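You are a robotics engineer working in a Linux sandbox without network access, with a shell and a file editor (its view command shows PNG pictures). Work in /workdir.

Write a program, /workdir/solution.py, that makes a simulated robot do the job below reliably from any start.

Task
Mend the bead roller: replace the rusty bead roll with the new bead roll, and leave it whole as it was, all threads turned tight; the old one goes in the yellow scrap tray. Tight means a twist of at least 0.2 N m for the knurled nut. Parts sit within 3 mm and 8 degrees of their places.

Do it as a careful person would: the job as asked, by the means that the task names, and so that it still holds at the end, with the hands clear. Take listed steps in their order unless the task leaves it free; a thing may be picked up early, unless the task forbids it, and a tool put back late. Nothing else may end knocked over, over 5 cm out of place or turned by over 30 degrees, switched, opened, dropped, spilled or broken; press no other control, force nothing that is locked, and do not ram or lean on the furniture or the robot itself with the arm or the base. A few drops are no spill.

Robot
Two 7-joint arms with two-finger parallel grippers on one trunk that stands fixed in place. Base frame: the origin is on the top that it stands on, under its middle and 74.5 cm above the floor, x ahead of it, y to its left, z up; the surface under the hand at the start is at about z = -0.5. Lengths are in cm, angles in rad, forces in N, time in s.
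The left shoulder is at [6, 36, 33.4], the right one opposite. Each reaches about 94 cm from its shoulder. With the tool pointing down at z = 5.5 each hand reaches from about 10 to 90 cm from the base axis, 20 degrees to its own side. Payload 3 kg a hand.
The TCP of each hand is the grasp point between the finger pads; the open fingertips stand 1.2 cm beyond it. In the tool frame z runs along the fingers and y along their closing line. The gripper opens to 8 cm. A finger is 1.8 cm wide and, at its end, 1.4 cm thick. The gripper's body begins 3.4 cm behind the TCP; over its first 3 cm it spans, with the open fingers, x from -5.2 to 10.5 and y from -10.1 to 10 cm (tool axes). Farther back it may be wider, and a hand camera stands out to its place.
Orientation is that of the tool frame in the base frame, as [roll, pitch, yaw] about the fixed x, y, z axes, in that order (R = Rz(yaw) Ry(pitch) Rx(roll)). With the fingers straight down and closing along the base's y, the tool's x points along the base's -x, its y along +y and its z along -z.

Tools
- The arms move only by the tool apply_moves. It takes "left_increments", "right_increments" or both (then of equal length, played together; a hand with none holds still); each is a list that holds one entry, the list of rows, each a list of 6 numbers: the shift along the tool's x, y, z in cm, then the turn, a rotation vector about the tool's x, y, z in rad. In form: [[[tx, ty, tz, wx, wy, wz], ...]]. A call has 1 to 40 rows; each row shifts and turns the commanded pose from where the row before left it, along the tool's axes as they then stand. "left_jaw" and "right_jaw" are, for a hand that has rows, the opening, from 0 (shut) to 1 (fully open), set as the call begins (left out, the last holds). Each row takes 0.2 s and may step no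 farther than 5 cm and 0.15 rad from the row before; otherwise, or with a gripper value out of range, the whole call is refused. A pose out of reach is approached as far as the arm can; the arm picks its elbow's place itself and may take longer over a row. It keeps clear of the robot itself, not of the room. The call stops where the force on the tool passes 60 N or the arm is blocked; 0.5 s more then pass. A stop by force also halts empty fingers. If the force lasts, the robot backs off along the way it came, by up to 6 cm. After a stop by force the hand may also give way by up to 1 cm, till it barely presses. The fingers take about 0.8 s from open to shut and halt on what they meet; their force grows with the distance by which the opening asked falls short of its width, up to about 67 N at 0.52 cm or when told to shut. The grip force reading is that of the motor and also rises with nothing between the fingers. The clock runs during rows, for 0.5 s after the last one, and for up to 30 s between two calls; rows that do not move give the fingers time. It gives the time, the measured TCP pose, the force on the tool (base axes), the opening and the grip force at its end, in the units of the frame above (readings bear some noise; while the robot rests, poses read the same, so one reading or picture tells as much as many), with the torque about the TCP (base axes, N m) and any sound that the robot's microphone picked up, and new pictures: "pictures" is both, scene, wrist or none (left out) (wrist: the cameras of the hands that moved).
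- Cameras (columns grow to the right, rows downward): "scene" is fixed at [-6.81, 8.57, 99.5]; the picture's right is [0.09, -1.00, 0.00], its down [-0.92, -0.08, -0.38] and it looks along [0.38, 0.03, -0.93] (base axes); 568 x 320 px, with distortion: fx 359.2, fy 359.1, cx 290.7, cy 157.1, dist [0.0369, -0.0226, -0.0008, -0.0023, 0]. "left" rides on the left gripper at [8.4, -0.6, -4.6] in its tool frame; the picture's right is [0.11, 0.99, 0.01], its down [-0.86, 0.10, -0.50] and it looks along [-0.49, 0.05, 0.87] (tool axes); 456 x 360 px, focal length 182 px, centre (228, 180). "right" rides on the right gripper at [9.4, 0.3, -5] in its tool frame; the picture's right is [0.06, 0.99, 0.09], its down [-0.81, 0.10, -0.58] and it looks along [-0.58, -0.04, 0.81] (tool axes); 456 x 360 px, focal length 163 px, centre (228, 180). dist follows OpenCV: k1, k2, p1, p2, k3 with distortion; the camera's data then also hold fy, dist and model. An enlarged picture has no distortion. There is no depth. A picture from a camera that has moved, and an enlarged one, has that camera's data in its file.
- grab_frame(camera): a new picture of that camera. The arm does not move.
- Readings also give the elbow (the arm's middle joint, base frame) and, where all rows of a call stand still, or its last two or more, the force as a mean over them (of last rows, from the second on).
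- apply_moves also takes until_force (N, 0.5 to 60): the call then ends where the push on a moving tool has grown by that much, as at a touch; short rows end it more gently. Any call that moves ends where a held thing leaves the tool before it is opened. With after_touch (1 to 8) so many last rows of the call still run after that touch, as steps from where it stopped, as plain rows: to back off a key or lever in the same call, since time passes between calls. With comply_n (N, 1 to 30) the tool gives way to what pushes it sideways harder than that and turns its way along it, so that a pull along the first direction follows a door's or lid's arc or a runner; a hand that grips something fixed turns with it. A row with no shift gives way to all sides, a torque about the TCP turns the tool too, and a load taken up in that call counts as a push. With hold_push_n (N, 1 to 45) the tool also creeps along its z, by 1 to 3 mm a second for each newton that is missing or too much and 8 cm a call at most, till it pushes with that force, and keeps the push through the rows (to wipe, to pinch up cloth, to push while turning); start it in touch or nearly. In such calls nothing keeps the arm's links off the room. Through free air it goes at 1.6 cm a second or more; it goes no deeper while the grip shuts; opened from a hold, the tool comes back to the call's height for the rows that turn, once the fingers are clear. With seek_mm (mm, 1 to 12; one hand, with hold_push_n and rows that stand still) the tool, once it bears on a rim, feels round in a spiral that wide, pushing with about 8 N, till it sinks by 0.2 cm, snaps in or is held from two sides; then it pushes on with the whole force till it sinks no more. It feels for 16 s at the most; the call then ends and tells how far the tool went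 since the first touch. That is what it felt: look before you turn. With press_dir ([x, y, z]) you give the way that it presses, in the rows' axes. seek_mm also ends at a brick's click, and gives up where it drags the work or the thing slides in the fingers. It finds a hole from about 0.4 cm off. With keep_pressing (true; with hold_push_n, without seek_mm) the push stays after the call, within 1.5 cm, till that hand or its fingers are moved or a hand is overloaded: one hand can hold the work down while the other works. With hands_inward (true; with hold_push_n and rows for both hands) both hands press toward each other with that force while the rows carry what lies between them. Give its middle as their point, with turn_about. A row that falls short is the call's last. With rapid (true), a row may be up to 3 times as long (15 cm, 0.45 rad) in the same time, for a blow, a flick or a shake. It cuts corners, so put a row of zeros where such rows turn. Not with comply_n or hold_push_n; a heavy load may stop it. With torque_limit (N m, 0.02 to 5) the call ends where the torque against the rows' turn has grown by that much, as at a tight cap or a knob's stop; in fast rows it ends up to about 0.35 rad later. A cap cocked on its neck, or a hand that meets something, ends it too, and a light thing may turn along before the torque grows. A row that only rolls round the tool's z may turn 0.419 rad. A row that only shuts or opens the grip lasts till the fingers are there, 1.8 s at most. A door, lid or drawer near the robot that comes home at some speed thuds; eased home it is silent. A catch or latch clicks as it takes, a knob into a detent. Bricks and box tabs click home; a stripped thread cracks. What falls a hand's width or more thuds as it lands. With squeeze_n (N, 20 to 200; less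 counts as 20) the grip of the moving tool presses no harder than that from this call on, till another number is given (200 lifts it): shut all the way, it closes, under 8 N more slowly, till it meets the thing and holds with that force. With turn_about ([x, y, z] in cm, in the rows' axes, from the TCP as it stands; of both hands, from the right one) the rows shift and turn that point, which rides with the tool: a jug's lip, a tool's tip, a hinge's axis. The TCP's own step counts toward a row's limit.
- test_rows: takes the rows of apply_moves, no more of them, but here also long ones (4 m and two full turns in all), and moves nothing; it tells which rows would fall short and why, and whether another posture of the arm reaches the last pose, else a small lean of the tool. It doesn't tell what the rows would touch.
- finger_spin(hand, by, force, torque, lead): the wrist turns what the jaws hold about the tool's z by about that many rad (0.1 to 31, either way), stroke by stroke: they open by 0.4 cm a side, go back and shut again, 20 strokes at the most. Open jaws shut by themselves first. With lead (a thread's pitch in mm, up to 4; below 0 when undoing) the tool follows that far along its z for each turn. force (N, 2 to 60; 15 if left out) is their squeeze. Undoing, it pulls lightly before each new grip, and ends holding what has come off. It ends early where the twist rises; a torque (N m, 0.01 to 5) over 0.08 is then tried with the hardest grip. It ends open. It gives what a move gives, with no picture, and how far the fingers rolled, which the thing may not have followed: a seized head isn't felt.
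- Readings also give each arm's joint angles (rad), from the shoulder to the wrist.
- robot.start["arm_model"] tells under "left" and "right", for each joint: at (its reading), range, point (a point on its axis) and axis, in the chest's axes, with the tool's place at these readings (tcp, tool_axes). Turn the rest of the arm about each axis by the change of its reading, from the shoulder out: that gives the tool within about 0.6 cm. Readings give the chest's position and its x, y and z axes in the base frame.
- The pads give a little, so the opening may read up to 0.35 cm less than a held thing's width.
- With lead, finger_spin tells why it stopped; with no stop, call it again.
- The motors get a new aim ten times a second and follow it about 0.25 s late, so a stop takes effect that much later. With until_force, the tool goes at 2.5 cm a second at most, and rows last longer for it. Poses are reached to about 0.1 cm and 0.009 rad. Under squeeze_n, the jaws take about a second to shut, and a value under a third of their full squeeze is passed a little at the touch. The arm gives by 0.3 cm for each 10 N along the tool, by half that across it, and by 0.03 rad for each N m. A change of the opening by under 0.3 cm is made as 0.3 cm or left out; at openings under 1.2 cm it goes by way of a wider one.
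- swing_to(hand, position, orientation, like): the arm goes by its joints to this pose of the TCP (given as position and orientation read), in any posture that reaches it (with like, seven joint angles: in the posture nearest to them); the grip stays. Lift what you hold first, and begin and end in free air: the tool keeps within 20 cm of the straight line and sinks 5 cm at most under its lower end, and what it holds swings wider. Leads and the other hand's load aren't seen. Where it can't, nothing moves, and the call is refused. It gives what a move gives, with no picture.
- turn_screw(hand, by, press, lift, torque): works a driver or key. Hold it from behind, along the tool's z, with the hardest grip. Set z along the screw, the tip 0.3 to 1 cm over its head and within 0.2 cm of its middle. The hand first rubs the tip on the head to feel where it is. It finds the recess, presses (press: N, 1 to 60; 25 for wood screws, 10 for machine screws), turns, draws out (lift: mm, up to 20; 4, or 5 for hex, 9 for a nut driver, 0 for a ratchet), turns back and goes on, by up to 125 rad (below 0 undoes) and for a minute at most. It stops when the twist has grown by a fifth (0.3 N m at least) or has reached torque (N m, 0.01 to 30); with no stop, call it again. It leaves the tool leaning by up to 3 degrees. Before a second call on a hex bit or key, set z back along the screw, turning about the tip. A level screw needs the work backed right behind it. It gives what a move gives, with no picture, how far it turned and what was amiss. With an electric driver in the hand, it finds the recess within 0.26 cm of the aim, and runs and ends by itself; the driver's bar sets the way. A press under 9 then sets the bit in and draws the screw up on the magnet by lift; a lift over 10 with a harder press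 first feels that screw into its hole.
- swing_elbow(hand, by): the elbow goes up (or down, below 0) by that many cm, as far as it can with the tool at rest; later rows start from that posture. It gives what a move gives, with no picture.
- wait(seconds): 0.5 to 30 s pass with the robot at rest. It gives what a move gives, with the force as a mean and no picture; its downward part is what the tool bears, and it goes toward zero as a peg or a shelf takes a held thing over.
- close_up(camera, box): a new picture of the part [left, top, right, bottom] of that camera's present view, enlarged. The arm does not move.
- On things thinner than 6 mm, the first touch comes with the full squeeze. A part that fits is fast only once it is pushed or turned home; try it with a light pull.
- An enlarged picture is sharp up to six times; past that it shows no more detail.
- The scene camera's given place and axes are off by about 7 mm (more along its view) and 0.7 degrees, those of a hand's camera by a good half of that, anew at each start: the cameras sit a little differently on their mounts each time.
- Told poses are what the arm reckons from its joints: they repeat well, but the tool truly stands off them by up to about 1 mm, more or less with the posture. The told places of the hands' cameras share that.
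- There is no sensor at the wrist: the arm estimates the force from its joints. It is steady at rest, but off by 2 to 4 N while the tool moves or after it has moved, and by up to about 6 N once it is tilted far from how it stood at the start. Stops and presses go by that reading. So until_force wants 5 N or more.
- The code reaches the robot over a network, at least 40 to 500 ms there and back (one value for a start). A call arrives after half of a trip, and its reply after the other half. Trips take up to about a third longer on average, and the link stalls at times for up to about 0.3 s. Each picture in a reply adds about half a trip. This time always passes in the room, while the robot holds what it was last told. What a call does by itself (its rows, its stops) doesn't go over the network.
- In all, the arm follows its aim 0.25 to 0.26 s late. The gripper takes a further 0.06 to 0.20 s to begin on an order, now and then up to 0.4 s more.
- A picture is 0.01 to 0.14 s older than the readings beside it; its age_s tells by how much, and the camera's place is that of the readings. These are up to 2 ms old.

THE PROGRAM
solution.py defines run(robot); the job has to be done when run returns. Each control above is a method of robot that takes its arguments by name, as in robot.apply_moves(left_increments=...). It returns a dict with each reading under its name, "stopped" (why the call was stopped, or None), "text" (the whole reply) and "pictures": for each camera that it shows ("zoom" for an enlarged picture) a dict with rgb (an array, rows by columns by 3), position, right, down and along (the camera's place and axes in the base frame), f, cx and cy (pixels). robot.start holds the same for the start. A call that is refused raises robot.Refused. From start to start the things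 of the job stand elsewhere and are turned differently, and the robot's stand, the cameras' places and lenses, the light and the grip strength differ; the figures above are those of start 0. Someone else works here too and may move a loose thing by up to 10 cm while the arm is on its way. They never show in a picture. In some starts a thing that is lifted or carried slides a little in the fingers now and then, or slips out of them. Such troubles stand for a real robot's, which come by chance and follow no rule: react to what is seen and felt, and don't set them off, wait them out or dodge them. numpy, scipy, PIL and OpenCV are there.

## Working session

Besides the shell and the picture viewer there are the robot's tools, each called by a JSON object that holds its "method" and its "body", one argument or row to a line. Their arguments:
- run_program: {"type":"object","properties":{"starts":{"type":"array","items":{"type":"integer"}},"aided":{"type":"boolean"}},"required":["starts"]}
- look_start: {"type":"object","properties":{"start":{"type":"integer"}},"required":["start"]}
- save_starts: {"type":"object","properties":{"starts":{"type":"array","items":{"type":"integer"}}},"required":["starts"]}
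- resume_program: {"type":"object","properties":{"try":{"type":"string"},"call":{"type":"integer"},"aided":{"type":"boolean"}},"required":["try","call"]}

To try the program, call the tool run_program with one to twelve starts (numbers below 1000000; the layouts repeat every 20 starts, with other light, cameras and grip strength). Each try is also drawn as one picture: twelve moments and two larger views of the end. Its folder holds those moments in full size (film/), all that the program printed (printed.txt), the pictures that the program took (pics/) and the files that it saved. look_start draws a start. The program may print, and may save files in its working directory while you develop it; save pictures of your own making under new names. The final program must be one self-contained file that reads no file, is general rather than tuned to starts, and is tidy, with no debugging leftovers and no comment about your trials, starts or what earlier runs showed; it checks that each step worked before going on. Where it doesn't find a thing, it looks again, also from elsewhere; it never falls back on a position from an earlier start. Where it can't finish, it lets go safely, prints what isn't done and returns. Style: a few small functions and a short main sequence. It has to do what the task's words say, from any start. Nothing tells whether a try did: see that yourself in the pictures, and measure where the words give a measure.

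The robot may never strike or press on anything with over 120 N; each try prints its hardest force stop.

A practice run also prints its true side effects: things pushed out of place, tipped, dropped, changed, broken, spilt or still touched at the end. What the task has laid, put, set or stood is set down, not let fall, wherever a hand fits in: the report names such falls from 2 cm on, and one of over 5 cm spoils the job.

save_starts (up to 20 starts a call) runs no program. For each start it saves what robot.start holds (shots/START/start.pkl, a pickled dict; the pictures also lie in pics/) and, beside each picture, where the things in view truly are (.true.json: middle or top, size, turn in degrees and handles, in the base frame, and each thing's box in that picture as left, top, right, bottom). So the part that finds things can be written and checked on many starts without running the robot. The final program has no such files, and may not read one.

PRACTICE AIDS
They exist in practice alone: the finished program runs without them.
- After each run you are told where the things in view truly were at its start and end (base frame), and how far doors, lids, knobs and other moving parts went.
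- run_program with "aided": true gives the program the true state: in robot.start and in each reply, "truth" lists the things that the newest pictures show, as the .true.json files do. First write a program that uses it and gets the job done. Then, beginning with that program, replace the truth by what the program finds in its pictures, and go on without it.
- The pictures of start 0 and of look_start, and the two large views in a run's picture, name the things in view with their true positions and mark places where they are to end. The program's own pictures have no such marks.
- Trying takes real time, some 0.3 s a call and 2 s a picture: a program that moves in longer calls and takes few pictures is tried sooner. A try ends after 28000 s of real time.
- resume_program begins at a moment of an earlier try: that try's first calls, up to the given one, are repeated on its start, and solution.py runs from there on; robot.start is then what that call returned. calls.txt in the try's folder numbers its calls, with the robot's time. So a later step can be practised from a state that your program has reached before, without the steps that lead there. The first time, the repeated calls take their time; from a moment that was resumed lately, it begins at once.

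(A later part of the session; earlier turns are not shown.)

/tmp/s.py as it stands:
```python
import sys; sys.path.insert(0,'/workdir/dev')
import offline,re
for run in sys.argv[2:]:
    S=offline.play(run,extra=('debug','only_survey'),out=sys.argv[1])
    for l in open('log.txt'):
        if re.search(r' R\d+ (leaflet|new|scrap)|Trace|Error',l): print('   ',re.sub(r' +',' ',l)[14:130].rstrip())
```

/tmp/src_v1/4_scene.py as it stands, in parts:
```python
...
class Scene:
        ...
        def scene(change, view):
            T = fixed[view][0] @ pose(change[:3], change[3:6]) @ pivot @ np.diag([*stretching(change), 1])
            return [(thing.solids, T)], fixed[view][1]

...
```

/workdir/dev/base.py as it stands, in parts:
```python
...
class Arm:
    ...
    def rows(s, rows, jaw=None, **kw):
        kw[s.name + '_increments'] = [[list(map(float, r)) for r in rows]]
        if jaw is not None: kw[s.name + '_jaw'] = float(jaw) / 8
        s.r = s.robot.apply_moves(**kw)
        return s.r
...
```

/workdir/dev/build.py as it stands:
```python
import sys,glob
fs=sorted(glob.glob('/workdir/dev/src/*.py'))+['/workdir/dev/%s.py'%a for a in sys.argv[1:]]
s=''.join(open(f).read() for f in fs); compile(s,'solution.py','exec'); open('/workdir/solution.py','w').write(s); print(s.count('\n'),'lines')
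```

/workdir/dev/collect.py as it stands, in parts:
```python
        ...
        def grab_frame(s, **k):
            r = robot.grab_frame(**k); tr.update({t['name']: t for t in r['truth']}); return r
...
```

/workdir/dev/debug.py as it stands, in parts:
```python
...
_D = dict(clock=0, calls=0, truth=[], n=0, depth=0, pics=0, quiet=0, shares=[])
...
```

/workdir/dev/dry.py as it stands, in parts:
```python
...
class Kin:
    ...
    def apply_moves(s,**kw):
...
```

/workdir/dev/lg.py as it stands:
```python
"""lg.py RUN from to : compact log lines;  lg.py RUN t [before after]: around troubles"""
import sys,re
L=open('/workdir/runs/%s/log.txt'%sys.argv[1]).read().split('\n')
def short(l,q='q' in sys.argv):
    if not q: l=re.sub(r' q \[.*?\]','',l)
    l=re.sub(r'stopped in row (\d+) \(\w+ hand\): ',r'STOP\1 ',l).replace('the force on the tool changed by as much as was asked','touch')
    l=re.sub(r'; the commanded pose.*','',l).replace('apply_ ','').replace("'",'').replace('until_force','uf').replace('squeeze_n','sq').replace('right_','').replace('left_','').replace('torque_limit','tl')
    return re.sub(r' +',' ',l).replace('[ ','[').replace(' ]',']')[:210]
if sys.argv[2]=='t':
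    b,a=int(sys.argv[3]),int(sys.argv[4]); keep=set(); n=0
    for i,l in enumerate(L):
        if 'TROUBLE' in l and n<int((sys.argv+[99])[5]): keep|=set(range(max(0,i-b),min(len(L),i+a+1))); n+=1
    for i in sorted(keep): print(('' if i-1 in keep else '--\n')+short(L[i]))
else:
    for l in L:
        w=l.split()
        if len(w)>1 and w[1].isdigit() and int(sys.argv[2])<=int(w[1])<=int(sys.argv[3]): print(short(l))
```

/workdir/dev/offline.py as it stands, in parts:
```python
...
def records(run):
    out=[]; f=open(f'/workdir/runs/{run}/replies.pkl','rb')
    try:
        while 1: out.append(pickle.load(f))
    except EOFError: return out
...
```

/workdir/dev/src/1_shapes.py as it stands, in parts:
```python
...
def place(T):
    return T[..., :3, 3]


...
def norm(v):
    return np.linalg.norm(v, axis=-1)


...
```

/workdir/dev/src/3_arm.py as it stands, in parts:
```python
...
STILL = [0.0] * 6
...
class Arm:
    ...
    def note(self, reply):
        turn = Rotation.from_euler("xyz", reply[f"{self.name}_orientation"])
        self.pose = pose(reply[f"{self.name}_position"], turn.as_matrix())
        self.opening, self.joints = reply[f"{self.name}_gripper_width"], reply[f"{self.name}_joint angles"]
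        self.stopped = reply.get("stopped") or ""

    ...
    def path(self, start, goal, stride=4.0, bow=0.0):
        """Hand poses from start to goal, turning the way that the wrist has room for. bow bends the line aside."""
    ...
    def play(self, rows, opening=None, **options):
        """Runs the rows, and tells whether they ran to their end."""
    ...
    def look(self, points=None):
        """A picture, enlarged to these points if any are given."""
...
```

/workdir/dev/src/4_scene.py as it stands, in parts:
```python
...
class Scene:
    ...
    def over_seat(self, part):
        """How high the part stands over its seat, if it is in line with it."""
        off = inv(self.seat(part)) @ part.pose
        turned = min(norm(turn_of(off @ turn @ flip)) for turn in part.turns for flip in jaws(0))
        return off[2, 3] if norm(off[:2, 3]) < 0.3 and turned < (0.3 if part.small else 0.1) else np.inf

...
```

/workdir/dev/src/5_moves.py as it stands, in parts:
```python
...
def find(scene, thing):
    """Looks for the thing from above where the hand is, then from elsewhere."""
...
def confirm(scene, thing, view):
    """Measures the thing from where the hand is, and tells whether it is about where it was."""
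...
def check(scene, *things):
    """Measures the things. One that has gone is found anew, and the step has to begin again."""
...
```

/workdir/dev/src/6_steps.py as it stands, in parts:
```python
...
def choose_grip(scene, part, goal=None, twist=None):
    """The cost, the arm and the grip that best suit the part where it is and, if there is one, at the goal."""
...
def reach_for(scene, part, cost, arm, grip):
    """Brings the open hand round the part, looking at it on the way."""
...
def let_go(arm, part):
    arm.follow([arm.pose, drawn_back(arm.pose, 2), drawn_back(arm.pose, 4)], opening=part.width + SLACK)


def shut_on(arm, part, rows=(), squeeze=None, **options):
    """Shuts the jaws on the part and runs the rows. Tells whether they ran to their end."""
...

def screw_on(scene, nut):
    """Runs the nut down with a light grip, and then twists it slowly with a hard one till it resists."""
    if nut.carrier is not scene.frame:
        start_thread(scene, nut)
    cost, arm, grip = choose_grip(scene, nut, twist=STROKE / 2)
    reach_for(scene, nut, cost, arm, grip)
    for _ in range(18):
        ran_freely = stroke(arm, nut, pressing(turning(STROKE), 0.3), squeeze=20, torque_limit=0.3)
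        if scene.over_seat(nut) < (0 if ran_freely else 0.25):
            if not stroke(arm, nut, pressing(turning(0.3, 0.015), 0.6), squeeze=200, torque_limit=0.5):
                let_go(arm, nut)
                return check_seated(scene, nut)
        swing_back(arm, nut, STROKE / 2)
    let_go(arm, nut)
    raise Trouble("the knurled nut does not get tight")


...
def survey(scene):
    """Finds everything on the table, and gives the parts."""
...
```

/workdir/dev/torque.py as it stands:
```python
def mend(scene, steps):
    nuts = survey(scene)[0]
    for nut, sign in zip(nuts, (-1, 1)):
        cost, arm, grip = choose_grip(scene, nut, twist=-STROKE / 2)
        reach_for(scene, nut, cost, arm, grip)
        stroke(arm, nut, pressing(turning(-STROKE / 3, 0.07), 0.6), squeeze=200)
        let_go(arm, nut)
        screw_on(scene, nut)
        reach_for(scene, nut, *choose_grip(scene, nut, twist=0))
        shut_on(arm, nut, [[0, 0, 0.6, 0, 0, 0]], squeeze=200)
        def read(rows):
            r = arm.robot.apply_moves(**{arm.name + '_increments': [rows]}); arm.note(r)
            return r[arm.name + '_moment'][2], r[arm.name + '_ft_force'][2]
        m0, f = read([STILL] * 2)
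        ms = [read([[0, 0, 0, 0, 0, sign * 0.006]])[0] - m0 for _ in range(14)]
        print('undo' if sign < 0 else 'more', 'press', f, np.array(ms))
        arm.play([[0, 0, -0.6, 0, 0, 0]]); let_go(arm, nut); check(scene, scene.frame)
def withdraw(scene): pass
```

```bash
cd /workdir; python3 dev/lg.py 025_start13 30 85 q | grep -v ' m0\| > ' | sed -E 's/q \[.* (\S+)\]/q7 \1/; s/the torque grew by the amount asked//; s/ERR.*//' | cut -c1-130; python3 - <<'EOF'
import sys; sys.path.insert(0,'/workdir/dev')
import offline
R=offline.records('025_start13'); print([t for t in R[0][2]['truth'] if 'nut' in t['name']]); print(R[0][2].keys())
for s in (4,8,12,13,14):
    R=offline.records('025_start%d'%s); print(s,'grip',max(r.get('right_grasp_force',0) for _,_,r in R))
EOF
```

```text
 59.1 30 . r 4 {uf: 9} [31.42 1.11 13.59] F [0.8 -1.6 -1.4] Mz -0.07 w 3.95 q7 1.41 
 63.0 33 . r 8 {uf: 9} [31.52 1.12 10.64] F [0.1 -1.2 0.6] Mz 0.13 w 3.95 q7 1.47 
 68.3 34 . r 21 {sq: 200, jaw: 0.0} [31.54 1.19 10.52] F [5. 2.9 1.4] Mz 0.0 w 2.65 q7 0.32 
 70.4 35 . r 3 {jaw: 0.49} [31.49 1.09 14.66] F [-1.4 -0.5 -0.6] Mz -0.14 w 3.95 q7 0.14 
 70.4 35 grip 1.7 right [31.44 1.09 10.64] in part [0. 0. 1.55] lean 0.00 twist 2.08 strain 0.00 clear 0.53 0.0s
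 75.5 36 . r 21 {jaw: 0.49} [31.47 1.1 17.62] F [1.2 0.8 0.5] Mz -0.16 w 3.95 q7 -2.9 
 79.2 39 . r 4 {uf: 9} [31.54 1.08 13.65] F [0.3 -1.3 0.9] Mz 0.02 w 3.95 q7 -2.73 
 83.0 42 . r 8 {uf: 9} [31.46 1.18 10.71] F [1.4 0. -0.2] Mz 0.01 w 3.95 q7 -2.6 
 87.0 43 . r 12 {sq: 20, tl: 0.3, jaw: 0.0} [31.45 1.11 10.47] F [-2.5 -2.8 0.4] Mz 0.03 w 2.78 q7 0.96 
 90.5 44 . r 11 {jaw: 0.49} [31.5 1.21 10.71] F [2.8 0.5 -1.] Mz 0.0 w 3.98 q7 -2.45 
 94.6 45 . r 12 {sq: 20, tl: 0.3, jaw: 0.0} [31.38 1.25 10.49] F [-1.4 1.8 -2.6] Mz 0.12 w 2.69 q7 1.14 
 98.1 46 . r 12 {jaw: 0.49} [31.49 1.22 10.67] F [0.3 -1.2 -0.4] Mz -0.04 w 3.99 q7 -2.47 
 100.7 47 . r 12 {sq: 20, tl: 0.3, jaw: 0.0} [31.5 1.2 10.55] F [1.2 -2.3 2.8] Mz 0.15 w 2.72 q7 -2.3 STOP4 
 109.0 48 . r 23 {sq: 200, tl: 0.5, jaw: 0.0} [31.5 1.19 10.36] F [1. 3.1 -4.1] Mz 0.26 w 2.74 q7 -2.02 
 111.3 49 . r 4 {jaw: 0.49} [31.5 1.25 10.81] F [1. -0.3 -2.2] Mz -0.16 w 3.94 q7 -2.46 
 113.8 50 . r 12 {sq: 20, tl: 0.3, jaw: 0.0} [31.49 1.21 10.54] F [-0.8 2.1 0.3] Mz 0.09 w 2.79 q7 -2.06 STOP5 
 119.7 51 . r 23 {sq: 200, tl: 0.5, jaw: 0.0} [31.6 1.19 10.33] F [3.3 -0.6 0.2] Mz -0.03 w 2.72 q7 -1.77 
 121.7 52 . r 4 {jaw: 0.49} [31.51 1.19 10.77] F [1.6 -0.8 -1.1] Mz -0.03 w 3.93 q7 -2.45 
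 124.6 53 . r 12 {sq: 20, tl: 0.3, jaw: 0.0} [31.5 1.16 10.36] F [0.6 -0.2 -0.7] Mz -0.02 w 2.79 q7 -1.38 STOP7 
 131.7 54 . r 23 {sq: 200, tl: 0.5, jaw: 0.0} [31.43 1.17 10.32] F [-0.1 2.3 -1.2] Mz -0.13 w 2.68 q7 -1.1 
 134.0 55 . r 6 {jaw: 0.49} [31.52 1.16 10.6] F [2.6 0.6 -0.3] Mz -0.09 w 3.98 q7 -2.45 
 136.5 56 . r 12 {sq: 20, tl: 0.3, jaw: 0.0} [31.45 1.15 10.3] F [1.7 0. 0.7] Mz 0.07 w 2.79 q7 -2.01 STOP5 
 143.2 57 . r 23 {sq: 200, tl: 0.5, jaw: 0.0} [31.64 1.14 10.31] F [4.1 -0.9 0.4] Mz -0.06 w 2.72 q7 -1.74 
 145.1 58 . r 4 {jaw: 0.49} [31.52 1.21 10.49] F [-0.3 -0.8 -1.8] Mz -0.11 w 3.93 q7 -2.43 
 148.6 59 . r 12 {sq: 20, tl: 0.3, jaw: 0.0} [31.38 1.08 10.23] F [0.8 -0.6 1.] Mz 0.01 w 2.76 q7 -0.85 STOP8 
 150.6 60 . r 23 {sq: 200, tl: 0.5, jaw: 0.0} [31.37 1.08 10.21] F [0.3 -0.5 1.1] Mz 0.14 w 2.72 q7 -0.84 STOP5 
 152.3 61 . r 3 {jaw: 0.49} [31.32 1.05 14.15] F [2.8 1.5 -0.5] Mz -0.18 w 3.93 q7 -0.93 
 152.3 63 grip 0.3 right [31.37 1.19 10.51] in part [0. 0. 1.55] lean 0.00 twist -0.03 strain 0.00 clear 0.39 0.0s
 155.1 64 . r 3 {jaw: 0.49} [31.49 1.19 17.57] F [-0.2 0.7 -0.8] Mz -0.13 w 3.93 q7 -0.77 
 158.8 67 . r 4 {uf: 9} [31.28 1.19 13.59] F [2. -0.5 0.2] Mz -0.05 w 3.93 q7 -0.69 
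 162.6 70 . r 8 {uf: 9} [31.34 1.15 10.49] F [0.5 -0.8 -0.1] Mz 0.0 w 3.93 q7 -0.61 
 164.3 71 . r 2 {sq: 200, jaw: 0.0} [31.35 1.15 10.51] F [-3. -6.1 16.9] Mz 0.05 w 2.76 q7 -0.61 
 165.6 72 . r 2 [31.35 1.15 10.5] F [-3.3 -6.3 17.4] Mz 0.04 w 2.76 q7 -0.61 
 166.6 73 . r 1 [31.35 1.15 10.5] F [-3.4 -6.3 17.5] Mz 0.02 w 2.76 q7 -0.61 
 167.7 74 . r 1 [31.35 1.15 10.5] F [-3.3 -6. 17.2] Mz -0.17 w 2.76 q7 -0.61 
 168.8 75 . r 1 [31.35 1.15 10.5] F [-3.4 -5.9 16.9] Mz -0.14 w 2.76 q7 -0.61 
 169.8 76 . r 1 [31.35 1.16 10.5] F [-3.4 -6.2 17.4] Mz -0.13 w 2.76 q7 -0.61 
 170.9 77 . r 1 [31.35 1.16 10.49] F [-3.2 -5.9 16.6] Mz -0.13 w 2.76 q7 -0.62 
 172.0 78 . r 1 [31.34 1.16 10.49] F [-3.1 -5.6 16.6] Mz -0.13 w 2.76 q7 -0.63 
 173.1 79 . r 1 [31.35 1.17 10.47] F [-2.9 -6. 16.7] Mz -0.12 w 2.76 q7 -0.64 
 174.2 80 . r 1 [31.35 1.17 10.47] F [-3. -5.8 16.2] Mz -0.16 w 2.76 q7 -0.64 
 175.3 81 . r 1 [31.35 1.17 10.47] F [-3. -5.9 16.8] Mz -0.14 w 2.76 q7 -0.64 
 176.3 82 . r 1 [31.34 1.18 10.46] F [-3.3 -6.4 17.4] Mz -0.11 w 2.76 q7 -0.66 
 177.4 83 . r 1 [31.34 1.18 10.46] F [-3. -6.3 17.] Mz -0.09 w 2.76 q7 -0.66 
 178.5 84 . r 1 [31.34 1.18 10.45] F [-4.8 -4. 16.9] Mz -0.03 w 2.76 q7 -0.66 
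 179.6 85 . r 1 [31.35 1.18 10.44] F [-4. -2.5 13.7] Mz -0.07 w 2.76 q7 -0.67 
[{'name': 'knurled nut', 'centre': [36.8, 15.3, 9.8], 'size': [2.9, 2.7, 1.3], 'yaw': 151.0, 'tilt': 0, 'foot_top_z': [9.2, 10.5]}, {'name': 'knurled nut', 'centre': [31.5, 1.1, 9.7], 'size': [2.9, 2.7, 1.3], 'yaw': -117.0, 'tilt': 0, 'foot_top_z': [9.1, 10.4]}]
dict_keys(['stopped', 'text', 'clock', 'left_position', 'left_orientation', 'left_ft_force', 'left_moment', 'left_gripper_width', 'left_grasp_force', 'left_joint angles', 'left_elbow', 'right_position', 'right_orientation', 'right_ft_force', 'right_moment', 'right_gripper_width', 'right_grasp_force', 'right_joint angles', 'right_elbow', 'chest position', 'chest axes', 'truth', 'pictures', 'arm_model'])
4 grip 56.8
8 grip 50.6
12 grip 58.8
13 grip 50.6
14 grip 57.5
```

```bash
cd /workdir && for r in 014_start1 014_start2 014_start3 018_start0 018_start9 018_start8 024_start9 024_start7; do echo $r $(grep "knurled nut OK bead" runs/$r/log.txt | sed -E 's/.*yaw (\S+).*/\1/' | tr '\n' ' '); done; cat > dev/torque.py <<'EOF'
def mend(scene, steps):
    nuts = survey(scene)[0]
    for nut, press in zip(nuts, (0, 0.4)):
        cost, arm, grip = choose_grip(scene, nut, twist=0)
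        reach_for(scene, nut, cost, arm, grip)
        def rel():
            t = arm.robot.grab_frame(camera='scene')['truth'] + _D['truth']
            n = min((x for x in t if x['name'] == 'knurled nut'), key=lambda x: norm(x['centre'] - place(nut.pose)))
            f = [x for x in t if x['name'] == 'bead roller frame'][0]
            return (n['yaw'] - f['yaw'] + 180) % 360 - 180, f['yaw'], n['centre'][2]
        def read(rows):
            r = arm.robot.apply_moves(**{arm.name + '_increments': [rows]}); arm.note(r)
            return r[arm.name + '_moment'][2]
        print('nut', rel(), 'over seat %.2f' % scene.over_seat(nut))
        shut_on(arm, nut, [[0, 0, press, 0, 0, 0]], squeeze=200)
        for sign, n in ((-1, 5), (1, 14), (-1, 9)):
            out = []
            for _ in range(n):
                m = np.mean([read([[0, 0, 0, 0, 0, sign * 0.02]]) for _ in range(4)])
                out.append('%.2f@%d/%d' % (m, *rel()[:2]))
            print(press, sign, *out)
        arm.play([[0, 0, -press, 0, 0, 0]]); let_go(arm, nut); check(scene, scene.frame)
def withdraw(scene): pass
EOF
python3 dev/build.py debug torque
```

```text
014_start1 44 44 -13 -13 -52 -52 -46 63 63 70
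014_start2 19 19 59 59 39 39 -50 7 7 -76
014_start3 -0 -1 0 0 14 14 -68 21 21 -60
018_start0 -22 -21 38 38 72 72 33 -42 -42 -75
018_start9 0 1 -73 -74 60 60 47 48 57 51 51 44
018_start8 51 51 18 19 61 61
024_start9 -72 -73 0 1 54 54 52 59 59 55
024_start7 -72 -72 -65 -65 -37 -37 -75 60 60 29
1477 lines
```

{"method": "run_program", "body": {
  "starts": [13,26,30],
  "aided": true
}}

```text
start 13: the program ran to its end; ended at 350 s after 330 calls; force stops 0; side effects: br nut0 was turned back after it was tightened; picture: runs/026_start13/film.png
truly, at the start (base frame, cm): bead roller frame middle [34.1, 8.2, 4.5], turned -111.0 degrees; new bead roll middle [36.6, 43.3, 2.1], turned 34.0 degrees; bridge bar middle [34.1, 8.2, 8.6], turned -111.0 degrees; bearing keeper middle [35.8, 12.6, 7.0], turned -111.0 degrees; bearing keeper middle [32.5, 3.7, 7.0], turned -111.0 degrees; knurled nut middle [36.8, 15.3, 9.8], turned 151.0 degrees; knurled nut middle [31.5, 1.1, 9.7], turned -117.0 degrees; rusty bead roll middle [34.1, 8.2, 5.2], turned -111.0 degrees; yellow scrap tray top [32.2, -17.9, -0.4], turned -115.0 degrees; bead roller leaflet middle [58.4, 20.9, 12.5], turned -92.0 degrees; roll rest middle [37.6, 43.3, 0.9], turned -94.0 degrees; scrap tray middle [32.2, -17.9, 0.6], turned -115.0 degrees
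truly, at the end (base frame, cm): bead roller frame middle [34.1, 8.2, 4.5], turned -111.0 degrees; new bead roll middle [36.6, 43.3, 2.1], turned 34.0 degrees; bridge bar middle [34.1, 8.2, 8.6], turned -111.0 degrees; bearing keeper middle [35.8, 12.7, 7.0], turned -111.0 degrees; bearing keeper middle [32.5, 3.8, 7.0], turned -111.0 degrees; knurled nut middle [36.8, 15.3, 9.8], turned 151.0 degrees; knurled nut middle [31.5, 1.1, 9.7], turned -117.0 degrees; rusty bead roll middle [34.1, 8.2, 5.2], turned -111.0 degrees; yellow scrap tray top [32.2, -17.9, -0.4], turned -115.0 degrees; scrap tray middle [32.2, -17.9, 0.6], turned -115.0 degrees; bead roller leaflet middle [58.4, 20.9, 12.5], turned -92.0 degrees; roll rest middle [37.6, 43.3, 0.9], turned -94.0 degrees
nut (-98.0, -111.0, 9.8) over seat 0.31
0 -1 -0.06@-93/-111 -0.14@-89/-111 -0.09@-84/-111 0.00@-80/-111 -0.03@-75/-111
0 1 -0.04@-80/-111 -0.04@-84/-111 -0.07@-89/-111 -0.07@-93/-111 -0.12@-98/-111 -0.08@-103/-111 -0.01@-107/-111 0.05@-112/-111 0.01@-116/-111 -0.08@-121/-111 -0.07@-126/-111 -0.01@-130/-111 -0.08@-135/-111 -0.08@-140/-111
0 -1 -0.08@-135/-111 -0.08@-130/-111 -0.05@-126/-111 -0.04@-121/-111 -0.05@-117/-111 -0.02@-112/-111 -0.07@-108/-111 -0.11@-103/-111 -0.04@-98/-111
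nut (-6.0, -111.0, 9.7) over seat 0.20
0.4 -1 -0.06@-1/-111 -0.06@3/-111 -0.02@8/-111 -0.11@12/-111 -0.04@17/-111
0.4 1 0.06@13/-111 0.12@8/-111 0.02@3/-111 0.00@-1/-111 -0.02@-6/-111 0.06@-10/-111 0.05@-15/-111 0.14@-20/-111 0.06@-24/-111 -0.01@-29/-111 -0.03@-33/-111 0.01@-38/-111 0.01@-43/-111 0.06@-47/-111
0.4 -1 0.01@-43/-111 0.02@-38/-111 0.01@-33/-111 0.03@-29/-111 0.04@-24/-111 -0.05@-20/-111 -0.09@-15/-111 -0.06@-10/-111 -0.03@-6/-111
The bead roller is mended.
clock 349 calls 330 pics 84 real 603 cpu 15

start 26: the program ran to its end; ended at 277 s after 197 calls; force stops 0; side effects: br nut1 was turned back after it was tightened; picture: runs/026_start26/film.png
truly, at the start (base frame, cm): bead roller frame middle [35.9, 1.4, 4.8], turned -97.0 degrees; new bead roll middle [35.0, 27.9, 2.4], turned 17.0 degrees; bridge bar middle [35.9, 1.4, 9.0], turned -97.0 degrees; bearing keeper middle [36.5, 6.2, 7.4], turned -97.0 degrees; knurled nut middle [36.9, 9.1, 10.0], turned -97.0 degrees; knurled nut middle [34.9, -6.2, 10.0], turned -97.0 degrees; rusty bead roll middle [35.9, 1.4, 5.6], turned -97.0 degrees; bead roller leaflet middle [57.6, 1.4, 12.7], turned -95.0 degrees; scrap tray middle [32.1, -24.5, 1.0], turned -106.0 degrees; roll rest middle [35.5, 26.8, 1.2], turned -118.0 degrees
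truly, at the end (base frame, cm): bead roller frame middle [37.9, 0.9, 4.8], turned -112.0 degrees; new bead roll middle [35.0, 27.9, 2.4], turned 17.0 degrees; bridge bar middle [37.9, 0.9, 9.0], turned -112.0 degrees; bearing keeper middle [39.7, 5.3, 7.4], turned -112.0 degrees; bearing keeper middle [36.1, -3.6, 7.4], turned -112.0 degrees; knurled nut middle [40.8, 8.0, 10.0], turned -112.0 degrees; knurled nut middle [35.0, -6.3, 10.0], turned -98.0 degrees; rusty bead roll middle [37.9, 0.9, 5.5], turned -112.0 degrees; yellow scrap tray top [32.1, -24.5, -0.1], turned -106.0 degrees; bead roller leaflet middle [57.6, 1.4, 12.7], turned -95.0 degrees; orange t-shirt middle [29.2, 71.3, 3.6], its own corners (two of the hem, then the upper outer ends) [[18.3, 72.4, 0.2], [31.1, 72.3, -0.4], [18.6, 61.9, 0.6], [22.2, 78.8, -0.4]], the middle of its top edge [40.8, 68.1, 0.0], 13% lying open; roll rest middle [35.5, 26.8, 1.2], turned -118.0 degrees; scrap tray middle [32.1, -24.5, 1.0], turned -106.0 degrees; shop rag middle [64.3, 76.6, 16.6], its own corners [[60.1, 83.7, 15.7], [67.1, 84.1, 15.8], [76.3, 73.9, 18.3], [59.0, 65.0, 15.9]], 53% lying open
nut (0.0, -97.0, 10.0) over seat 0.09
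0 -1 0.12@5/-98 0.12@9/-98 0.13@14/-98 0.13@19/-98 0.10@23/-98
0 1 0.16@19/-98 0.16@14/-98 0.18@10/-98 0.11@5/-98 0.23@1/-98 0.26@-4/-98 0.34@-8/-98 0.47@-12/-98 0.43@-15/-100 0.38@-15/-104 0.54@-17/-107 0.27@-18/-110 0.33@-19/-114 0.40@-19/-118
0 -1 -0.14@-18/-116 -0.16@-16/-114 -0.15@-13/-113 -0.10@-10/-112 0.03@-5/-112 0.02@0/-112 0.07@4/-112 0.03@9/-112 0.10@14/-112
Giving up: the bead roller was not where it had been. Not done: the whole job.
clock 275 calls 197 pics 62 real 492 cpu 18

start 30: the program ran to its end; ended at 248 s after 329 calls; force stops 0; side effects: none; picture: runs/026_start30/film.png
truly, at the start (base frame, cm): bead roller frame middle [33.5, 10.3, 5.0], turned -133.0 degrees; new bead roll middle [39.7, 44.8, 2.7], turned 154.0 degrees; bridge bar middle [33.5, 10.3, 9.0], turned -133.0 degrees; bearing keeper middle [36.7, 13.6, 7.5], turned -133.0 degrees; bearing keeper middle [30.3, 6.9, 7.5], turned -133.0 degrees; knurled nut middle [38.6, 15.6, 10.1], turned -133.0 degrees; knurled nut middle [28.4, 4.9, 10.1], turned -133.0 degrees; rusty bead roll middle [33.5, 10.3, 5.8], turned -133.0 degrees; bead roller leaflet middle [58.8, 16.8, 13.2], turned -90.0 degrees; roll rest middle [38.0, 46.1, 1.6], turned -76.0 degrees
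truly, at the end (base frame, cm): bead roller frame middle [33.4, 10.2, 5.0], turned -133.0 degrees; new bead roll middle [39.7, 44.8, 2.7], turned 154.0 degrees; bridge bar middle [33.4, 10.2, 9.0], turned -133.0 degrees; bearing keeper middle [36.5, 13.6, 7.5], turned -133.0 degrees; bearing keeper middle [30.2, 6.8, 7.5], turned -133.0 degrees; knurled nut middle [38.4, 15.6, 10.1], turned -138.0 degrees; knurled nut middle [28.3, 4.8, 10.1], turned -136.0 degrees; rusty bead roll middle [33.4, 10.2, 5.8], turned -133.0 degrees; bead roller leaflet middle [58.8, 16.8, 13.2], turned -90.0 degrees; roll rest middle [38.0, 46.1, 1.6], turned -76.0 degrees; scrap tray middle [24.6, -18.5, 1.5], turned -99.0 degrees; orange t-shirt middle [29.9, 81.4, 4.0], its own corners (two of the hem, then the upper outer ends) [[19.0, 82.5, 0.7], [31.8, 82.4, 0.1], [19.3, 72.1, 1.0], [22.9, 88.9, 0.1]], the middle of its top edge [41.5, 78.1, 0.5], 13% lying open; shop rag middle [65.1, 86.5, 17.0], its own corners [[60.8, 93.7, 16.2], [67.9, 94.0, 16.3], [77.0, 83.8, 18.8], [59.7, 75.0, 16.4]], 53% lying open
nut (0.0, -133.0, 10.1) over seat 0.03
0 -1 0.18@4/-133 0.17@9/-133 0.33@13/-133 0.29@18/-133 0.30@22/-133
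0 1 0.29@18/-133 0.22@13/-133 0.17@9/-133 0.17@4/-133 0.13@0/-133 0.22@-5/-133 0.26@-10/-133 0.34@-13/-134 0.54@-17/-134 0.60@-21/-134 0.80@-25/-134 0.78@-29/-134 0.96@-32/-134 0.89@-35/-134
0 -1 -0.33@-34/-133 -0.27@-31/-133 -0.31@-27/-133 -0.07@-24/-133 -0.17@-20/-133 -0.03@-16/-133 -0.00@-12/-133 0.06@-8/-133 0.17@-3/-133
nut (0.0, -133.0, 10.1) over seat 0.09
0.4 -1 0.25@4/-133 0.04@9/-133 0.11@13/-133 0.01@18/-133 0.26@22/-133
0.4 1 0.28@18/-133 0.25@13/-133 0.19@9/-133 0.24@4/-133 0.22@-1/-133 0.31@-5/-133 0.23@-10/-133 0.23@-14/-133 0.71@-19/-133 0.42@-23/-133 0.47@-26/-133 0.62@-30/-133 0.84@-33/-133 0.84@-36/-133
0.4 -1 0.05@-35/-133 -0.11@-31/-133 -0.27@-28/-133 -0.22@-24/-133 0.13@-20/-133 0.02@-17/-133 0.21@-13/-133 0.27@-9/-133 0.27@-5/-133
The bead roller is mended.
clock 248 calls 329 pics 84 real 496 cpu 13
```

```bash
cd /workdir; cat > /tmp/t.py <<'EOF'
import sys; sys.path.insert(0,'/workdir/dev')
import offline, numpy as np, cv2
from scipy.spatial.transform import Rotation
im=np.full((900,1400,3),255,np.uint8)
for j,s in enumerate((13,26,30)):
    R=offline.records('026_start%d'%s); cmd=0; rows=[]; rel=0; y0=None
    for k,kw,r in R:
        inc=kw.get('right_increments',[[]])[0]
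        if len(inc)==1 and abs(inc[0][5])==0.02:
            cmd+=inc[0][5]; yaw=r['right_orientation'][2]
            if y0 is None: y0=yaw+cmd; q0=r['right_joint angles'][6]-cmd
            lag=(yaw-y0+cmd+np.pi)%(2*np.pi)-np.pi
            rows.append([r['right_moment'][2],lag/0.03,(cmd+q0-r['right_joint angles'][6])/0.03/3,np.nan,np.sign(inc[0][5])])
        elif k=='grab_frame' and kw['camera']=='scene' and y0 is not None:
            t=r['truth']; f=[x for x in t if x['name']=='bead roller frame']; n=[x for x in t if x['name']=='knurled nut' and np.hypot(*(np.array(x['centre'][:2])-r['right_position'][:2]))<2]
            if f and n: rel=(n[0]['yaw']-f[0]['yaw']+180)%360-180; rows[-1][3]=max(0,-rel)*.02*rows[-1][4]*(s!=13)
        elif len(inc)>1: y0=None; cmd=0
    a=np.array(rows); y=150+300*j
    for v in (-.5,0,.5,1): cv2.line(im,(0,int(y+30-v*130)),(1400,int(y+30-v*130)),(200,200,200))
    for c,col in ((0,(255,0,0)),(1,(0,0,255)),(2,(0,160,0))):
        cv2.polylines(im,[np.c_[np.arange(len(a))*6+10,y+30-130*a[:,c].clip(-1,1.4)].astype(np.int32)],False,col,1)
    for i,v in enumerate(a[:,3]):
        if v==v: cv2.circle(im,(i*6+10,int(y+30-130*v)),3,(0,0,0),-1)
cv2.imwrite('/tmp/a.png',im)
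EOF
python3 /tmp/t.py
```

```text
Traceback (most recent call last):
  File "/tmp/t.py", line 15, in <module>
    t=r['truth']; f=[x for x in t if x['name']=='bead roller frame']; n=[x for x in t if x['name']=='knurled nut' and np.hypot(*(np.array(x['centre'][:2])-r['right_position'][:2]))<2]
                                                                                                                                                           ~^^^^^^^^^^^^^^^^^^
KeyError: 'right_position'
```

View /tmp/a.png

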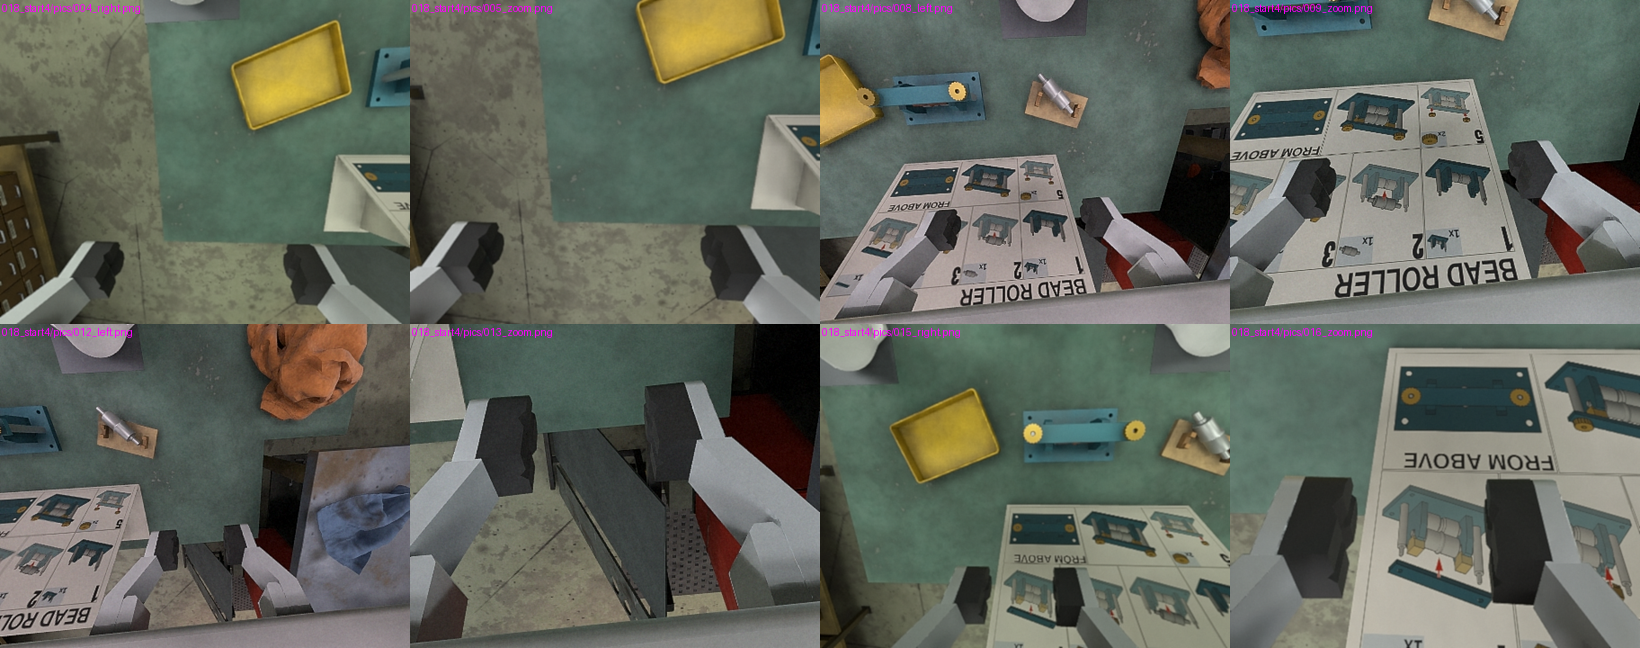

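```bash
cd /workdir && sed -i "s/yaw=r\['right_orientation'\]\[2\]/yaw=r['right_orientation'][2]; pos=r['right_position']/; s/-r\['right_position'\]\[:2\]/-pos[:2]/" /tmp/t.py && python3 /tmp/t.py
```

```text
(no output)
```

View /tmp/a.png

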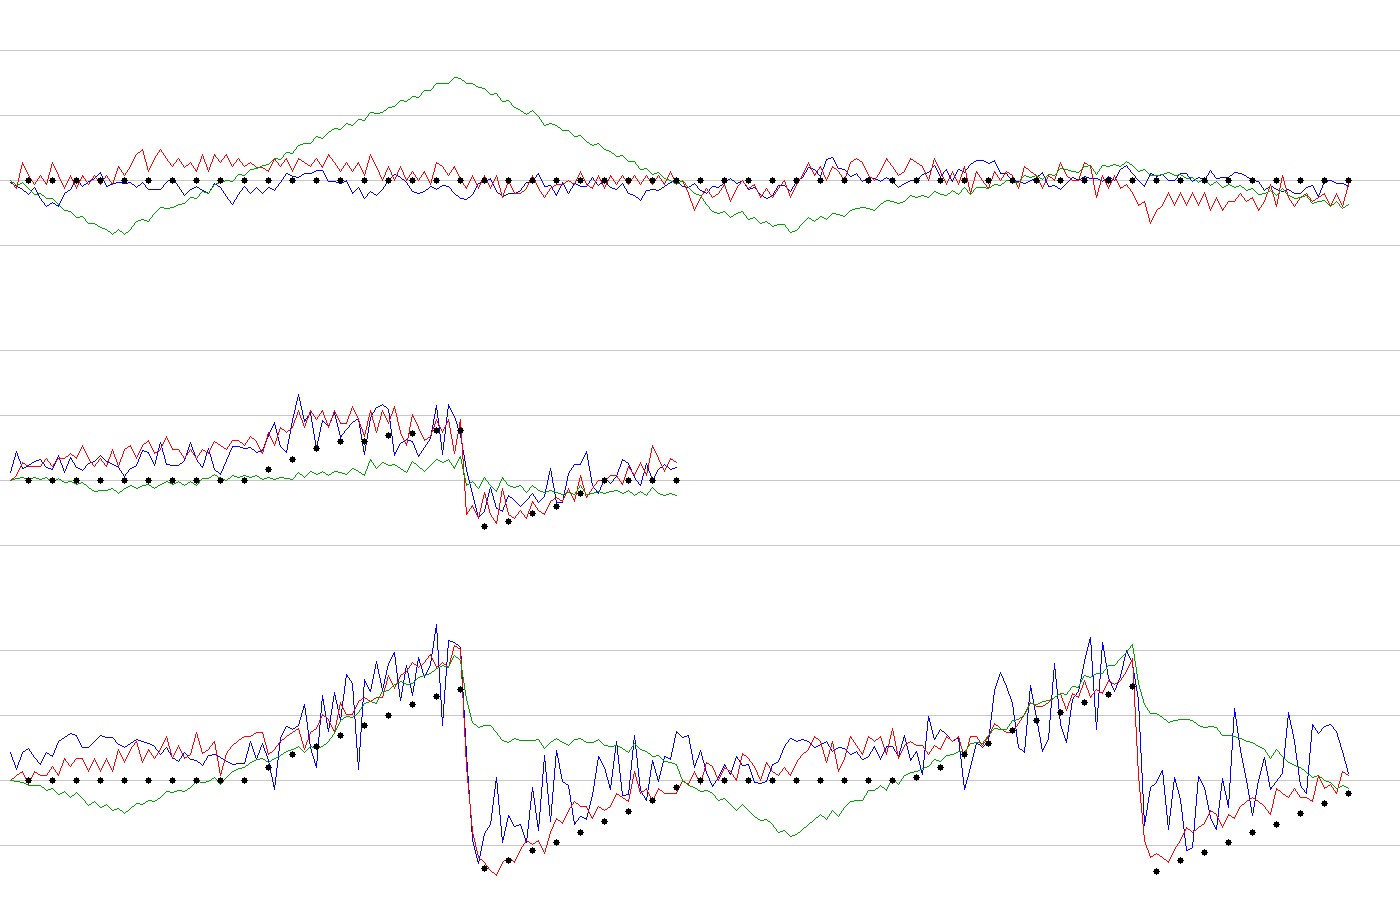

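```bash
cd /workdir && python3 - <<'EOF'
p='dev/torque.py'; s=open(p).read()
s=s.replace("zip(nuts, (0, 0.4))","zip(nuts, (0.6, 0.9))")
s=s.replace("        cost, arm, grip = choose_grip(scene, nut, twist=0)\n","        screw_on(scene, nut)\n        cost, arm, grip = choose_grip(scene, nut, twist=0)\n")
i=s.index("        shut_on("); j=s.index("        arm.play([[0, 0, -press")
s=s[:i]+'''        m0 = read([STILL] * 4)
        shut_on(arm, nut, [[0, 0, press, 0, 0, 0]], squeeze=200)
        print('open %.2f pressed %.2f' % (m0, read([STILL] * 4) - m0))
        for sign, n in ((-1, 5), (1, 8)):
            out = []
            for _ in range(n):
                m = read([[0, 0, 0, 0, 0, sign * 0.04]] * 2 + [STILL] * 5)
                out.append('%.2f@%d/%d' % (m - m0, *rel()[:2]))
                if sign > 0 and m - m0 > 0.65: break
            print(press, sign, *out)
'''+s[j:]
s=s.replace("; check(scene, scene.frame)","; print('after %.2f' % (read([STILL] * 4) - m0)); confirm(scene, scene.frame, arm.look()) or find(scene, scene.frame)")
open(p,'w').write(s)
EOF
python3 dev/build.py debug torque
```

```text
1481 lines
```

{"method": "run_program", "body": {
  "starts": [4,8,26],
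  "aided": true
}}

```text
start 4: the program ran to its end; ended at 233 s after 146 calls; force stops 0; side effects: none; picture: runs/027_start4/film.png
truly, at the start (base frame, cm): bead roller frame middle [27.5, 10.3, 5.3], turned -90.0 degrees; new bead roll middle [28.1, 37.6, 2.9], turned -138.0 degrees; bridge bar middle [27.5, 10.3, 9.5], turned -90.0 degrees; bearing keeper middle [27.5, 15.2, 7.9], turned -90.0 degrees; bearing keeper middle [27.6, 5.5, 7.9], turned -90.0 degrees; knurled nut middle [27.5, 18.1, 10.8], turned -39.0 degrees; knurled nut middle [27.6, 2.6, 10.7], turned 41.0 degrees; rusty bead roll middle [27.5, 10.3, 6.1], turned -90.0 degrees; yellow scrap tray top [27.6, -16.2, 0.3], turned -70.0 degrees; bead roller leaflet middle [52.9, 17.2, 13.2], turned -91.0 degrees
truly, at the end (base frame, cm): bead roller frame middle [27.8, 10.7, 5.3], turned -92.0 degrees; new bead roll middle [28.1, 37.6, 2.9], turned -138.0 degrees; bridge bar middle [27.8, 10.7, 9.5], turned -92.0 degrees; bearing keeper middle [28.0, 15.5, 7.9], turned -92.0 degrees; bearing keeper middle [27.6, 5.8, 7.9], turned -92.0 degrees; knurled nut middle [28.2, 18.4, 10.6], turned -112.0 degrees; knurled nut middle [27.5, 2.9, 10.6], turned -112.0 degrees; rusty bead roll middle [27.9, 10.7, 6.1], turned -92.0 degrees; yellow scrap tray top [27.6, -16.2, 0.3], turned -70.0 degrees; scrap tray middle [27.6, -16.2, 1.4], turned -70.0 degrees; bead roller leaflet middle [52.9, 17.2, 13.2], turned -91.0 degrees; roll rest middle [30.5, 38.2, 1.7], turned -109.0 degrees; shop rag middle [51.0, 91.4, 17.0], its own corners [[46.0, 98.0, 16.2], [53.0, 99.2, 16.3], [63.2, 90.1, 18.8], [47.0, 79.3, 16.4]], 53% lying open
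nut (-16.0, -90.0, 10.6) over seat 0.07
open 0.15 pressed -0.14
0.6 -1 -0.13@-12/-90 -0.01@-6/-90 -0.15@-2/-90 -0.05@3/-90 -0.08@8/-90
0.6 1 0.00@4/-90 0.06@0/-90 0.06@-4/-90 0.08@-4/-90 0.15@-8/-90 0.37@-12/-90 0.24@-15/-90 0.49@-19/-90
after -0.09
nut (-18.0, -92.0, 10.6) over seat 0.08
open 0.16 pressed -0.02
0.9 -1 -0.12@-15/-91 -0.06@-10/-91 -0.08@-5/-91 0.04@-1/-91 0.04@4/-91
0.9 1 0.23@0/-91 0.29@-4/-91 0.13@-4/-91 0.18@-5/-91 0.07@-8/-91 0.17@-12/-91 0.16@-16/-91 0.38@-19/-92
after -0.17
The bead roller is mended.
clock 232 calls 146 pics 66 real 387 cpu 13

start 8: the program ran to its end; ended at 221 s after 160 calls; force stops 0; side effects: none; picture: runs/027_start8/film.png
truly, at the start (base frame, cm): bead roller frame middle [23.2, 11.6, 5.0], turned -159.0 degrees; new bead roll middle [25.7, 43.4, 2.6], turned -156.0 degrees; bridge bar middle [23.2, 11.6, 9.2], turned -159.0 degrees; knurled nut middle [30.4, 14.4, 10.5], turned -30.0 degrees; knurled nut middle [15.9, 8.8, 10.5], turned 3.0 degrees; yellow scrap tray top [31.7, -12.9, 0.1], turned -89.0 degrees; bead roller leaflet middle [52.9, 8.8, 13.0], turned -85.0 degrees
truly, at the end (base frame, cm): bead roller frame middle [23.1, 11.3, 5.0], turned -178.0 degrees; new bead roll middle [25.7, 43.4, 2.6], turned -156.0 degrees; bridge bar middle [23.1, 11.3, 9.2], turned -178.0 degrees; knurled nut middle [30.8, 11.5, 10.3], turned 160.0 degrees; knurled nut middle [15.3, 11.0, 10.3], turned 158.0 degrees; rusty bead roll middle [23.1, 11.3, 5.8], turned -178.0 degrees; yellow scrap tray top [31.7, -12.9, 0.1], turned -89.0 degrees; bead roller leaflet middle [52.9, 8.8, 13.0], turned -85.0 degrees; scrap tray middle [31.7, -12.9, 1.1], turned -89.0 degrees; roll rest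 middle [22.9, 44.3, 1.4], turned -84.0 degrees; shop rag middle [42.7, 93.1, 16.8], its own corners [[37.1, 99.2, 15.9], [43.9, 101.0, 16.0], [55.0, 93.0, 18.6], [39.9, 80.7, 16.1]], 53% lying open
nut (-17.0, -158.0, 10.3) over seat 0.08
open 0.24 pressed 0.11
0.6 -1 -0.21@-13/-158 -0.15@-8/-158 -0.12@-4/-158 0.02@1/-158 0.04@5/-158
0.6 1 0.02@1/-158 0.01@-3/-158 -0.25@-8/-158 0.16@-12/-158 0.14@-16/-158 0.10@-19/-159 0.19@-21/-162 0.36@-22/-165
after -0.13
nut (-18.0, -168.0, 10.3) over seat 0.05
open 0.32 pressed -0.06
0.9 -1 -0.06@-18/-168 -0.22@-14/-168 -0.40@-10/-168 -0.20@-5/-168 -0.11@-1/-168
0.9 1 -0.05@-5/-168 -0.14@-9/-168 0.17@-13/-168 0.28@-18/-168 0.33@-20/-170 0.05@-23/-171 0.35@-24/-174 0.27@-25/-178
after -0.31
The bead roller is mended.
clock 220 calls 160 pics 78 real 363 cpu 23

start 26: the program ran to its end; ended at 154 s after 65 calls; force stops 0; side effects: none; picture: runs/027_start26/film.png
truly, at the start (base frame, cm): bead roller frame middle [35.9, 1.4, 4.8], turned -97.0 degrees; new bead roll middle [35.0, 27.9, 2.4], turned 17.0 degrees; bridge bar middle [35.9, 1.4, 9.0], turned -97.0 degrees; bearing keeper middle [36.5, 6.2, 7.4], turned -97.0 degrees; knurled nut middle [36.9, 9.1, 10.0], turned -97.0 degrees; knurled nut middle [34.9, -6.2, 10.0], turned -97.0 degrees; rusty bead roll middle [35.9, 1.4, 5.6], turned -97.0 degrees; bead roller leaflet middle [57.6, 1.4, 12.7], turned -95.0 degrees; scrap tray middle [32.1, -24.5, 1.0], turned -106.0 degrees; roll rest middle [35.5, 26.8, 1.2], turned -118.0 degrees
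truly, at the end (base frame, cm): bead roller frame middle [36.8, 1.4, 4.8], turned -105.0 degrees; new bead roll middle [35.0, 27.9, 2.4], turned 17.0 degrees; bridge bar middle [36.8, 1.4, 9.0], turned -105.0 degrees; bearing keeper middle [38.0, 6.0, 7.4], turned -104.0 degrees; bearing keeper middle [35.6, -3.3, 7.4], turned -104.0 degrees; knurled nut middle [38.7, 8.9, 10.0], turned -105.0 degrees; knurled nut middle [34.9, -6.1, 10.0], turned -119.0 degrees; rusty bead roll middle [36.7, 1.4, 5.5], turned -105.0 degrees; yellow scrap tray top [32.1, -24.5, -0.1], turned -106.0 degrees; bead roller leaflet middle [57.6, 1.4, 12.7], turned -95.0 degrees; orange t-shirt middle [29.2, 71.3, 3.6], its own corners (two of the hem, then the upper outer ends) [[18.3, 72.4, 0.2], [31.1, 72.3, -0.4], [18.6, 61.9, 0.6], [22.2, 78.8, -0.4]], the middle of its top edge [40.8, 68.1, 0.0], 13% lying open; roll rest middle [35.5, 26.8, 1.2], turned -118.0 degrees; scrap tray middle [32.1, -24.5, 1.0], turned -106.0 degrees; shop rag middle [64.3, 76.6, 16.6], its own corners [[60.1, 83.7, 15.7], [67.1, 84.1, 15.8], [76.3, 73.9, 18.3], [59.0, 65.0, 15.9]], 53% lying open
Giving up: the bead roller was not where it had been. Not done: the whole job.
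clock 152 calls 65 pics 33 real 190 cpu 17
```

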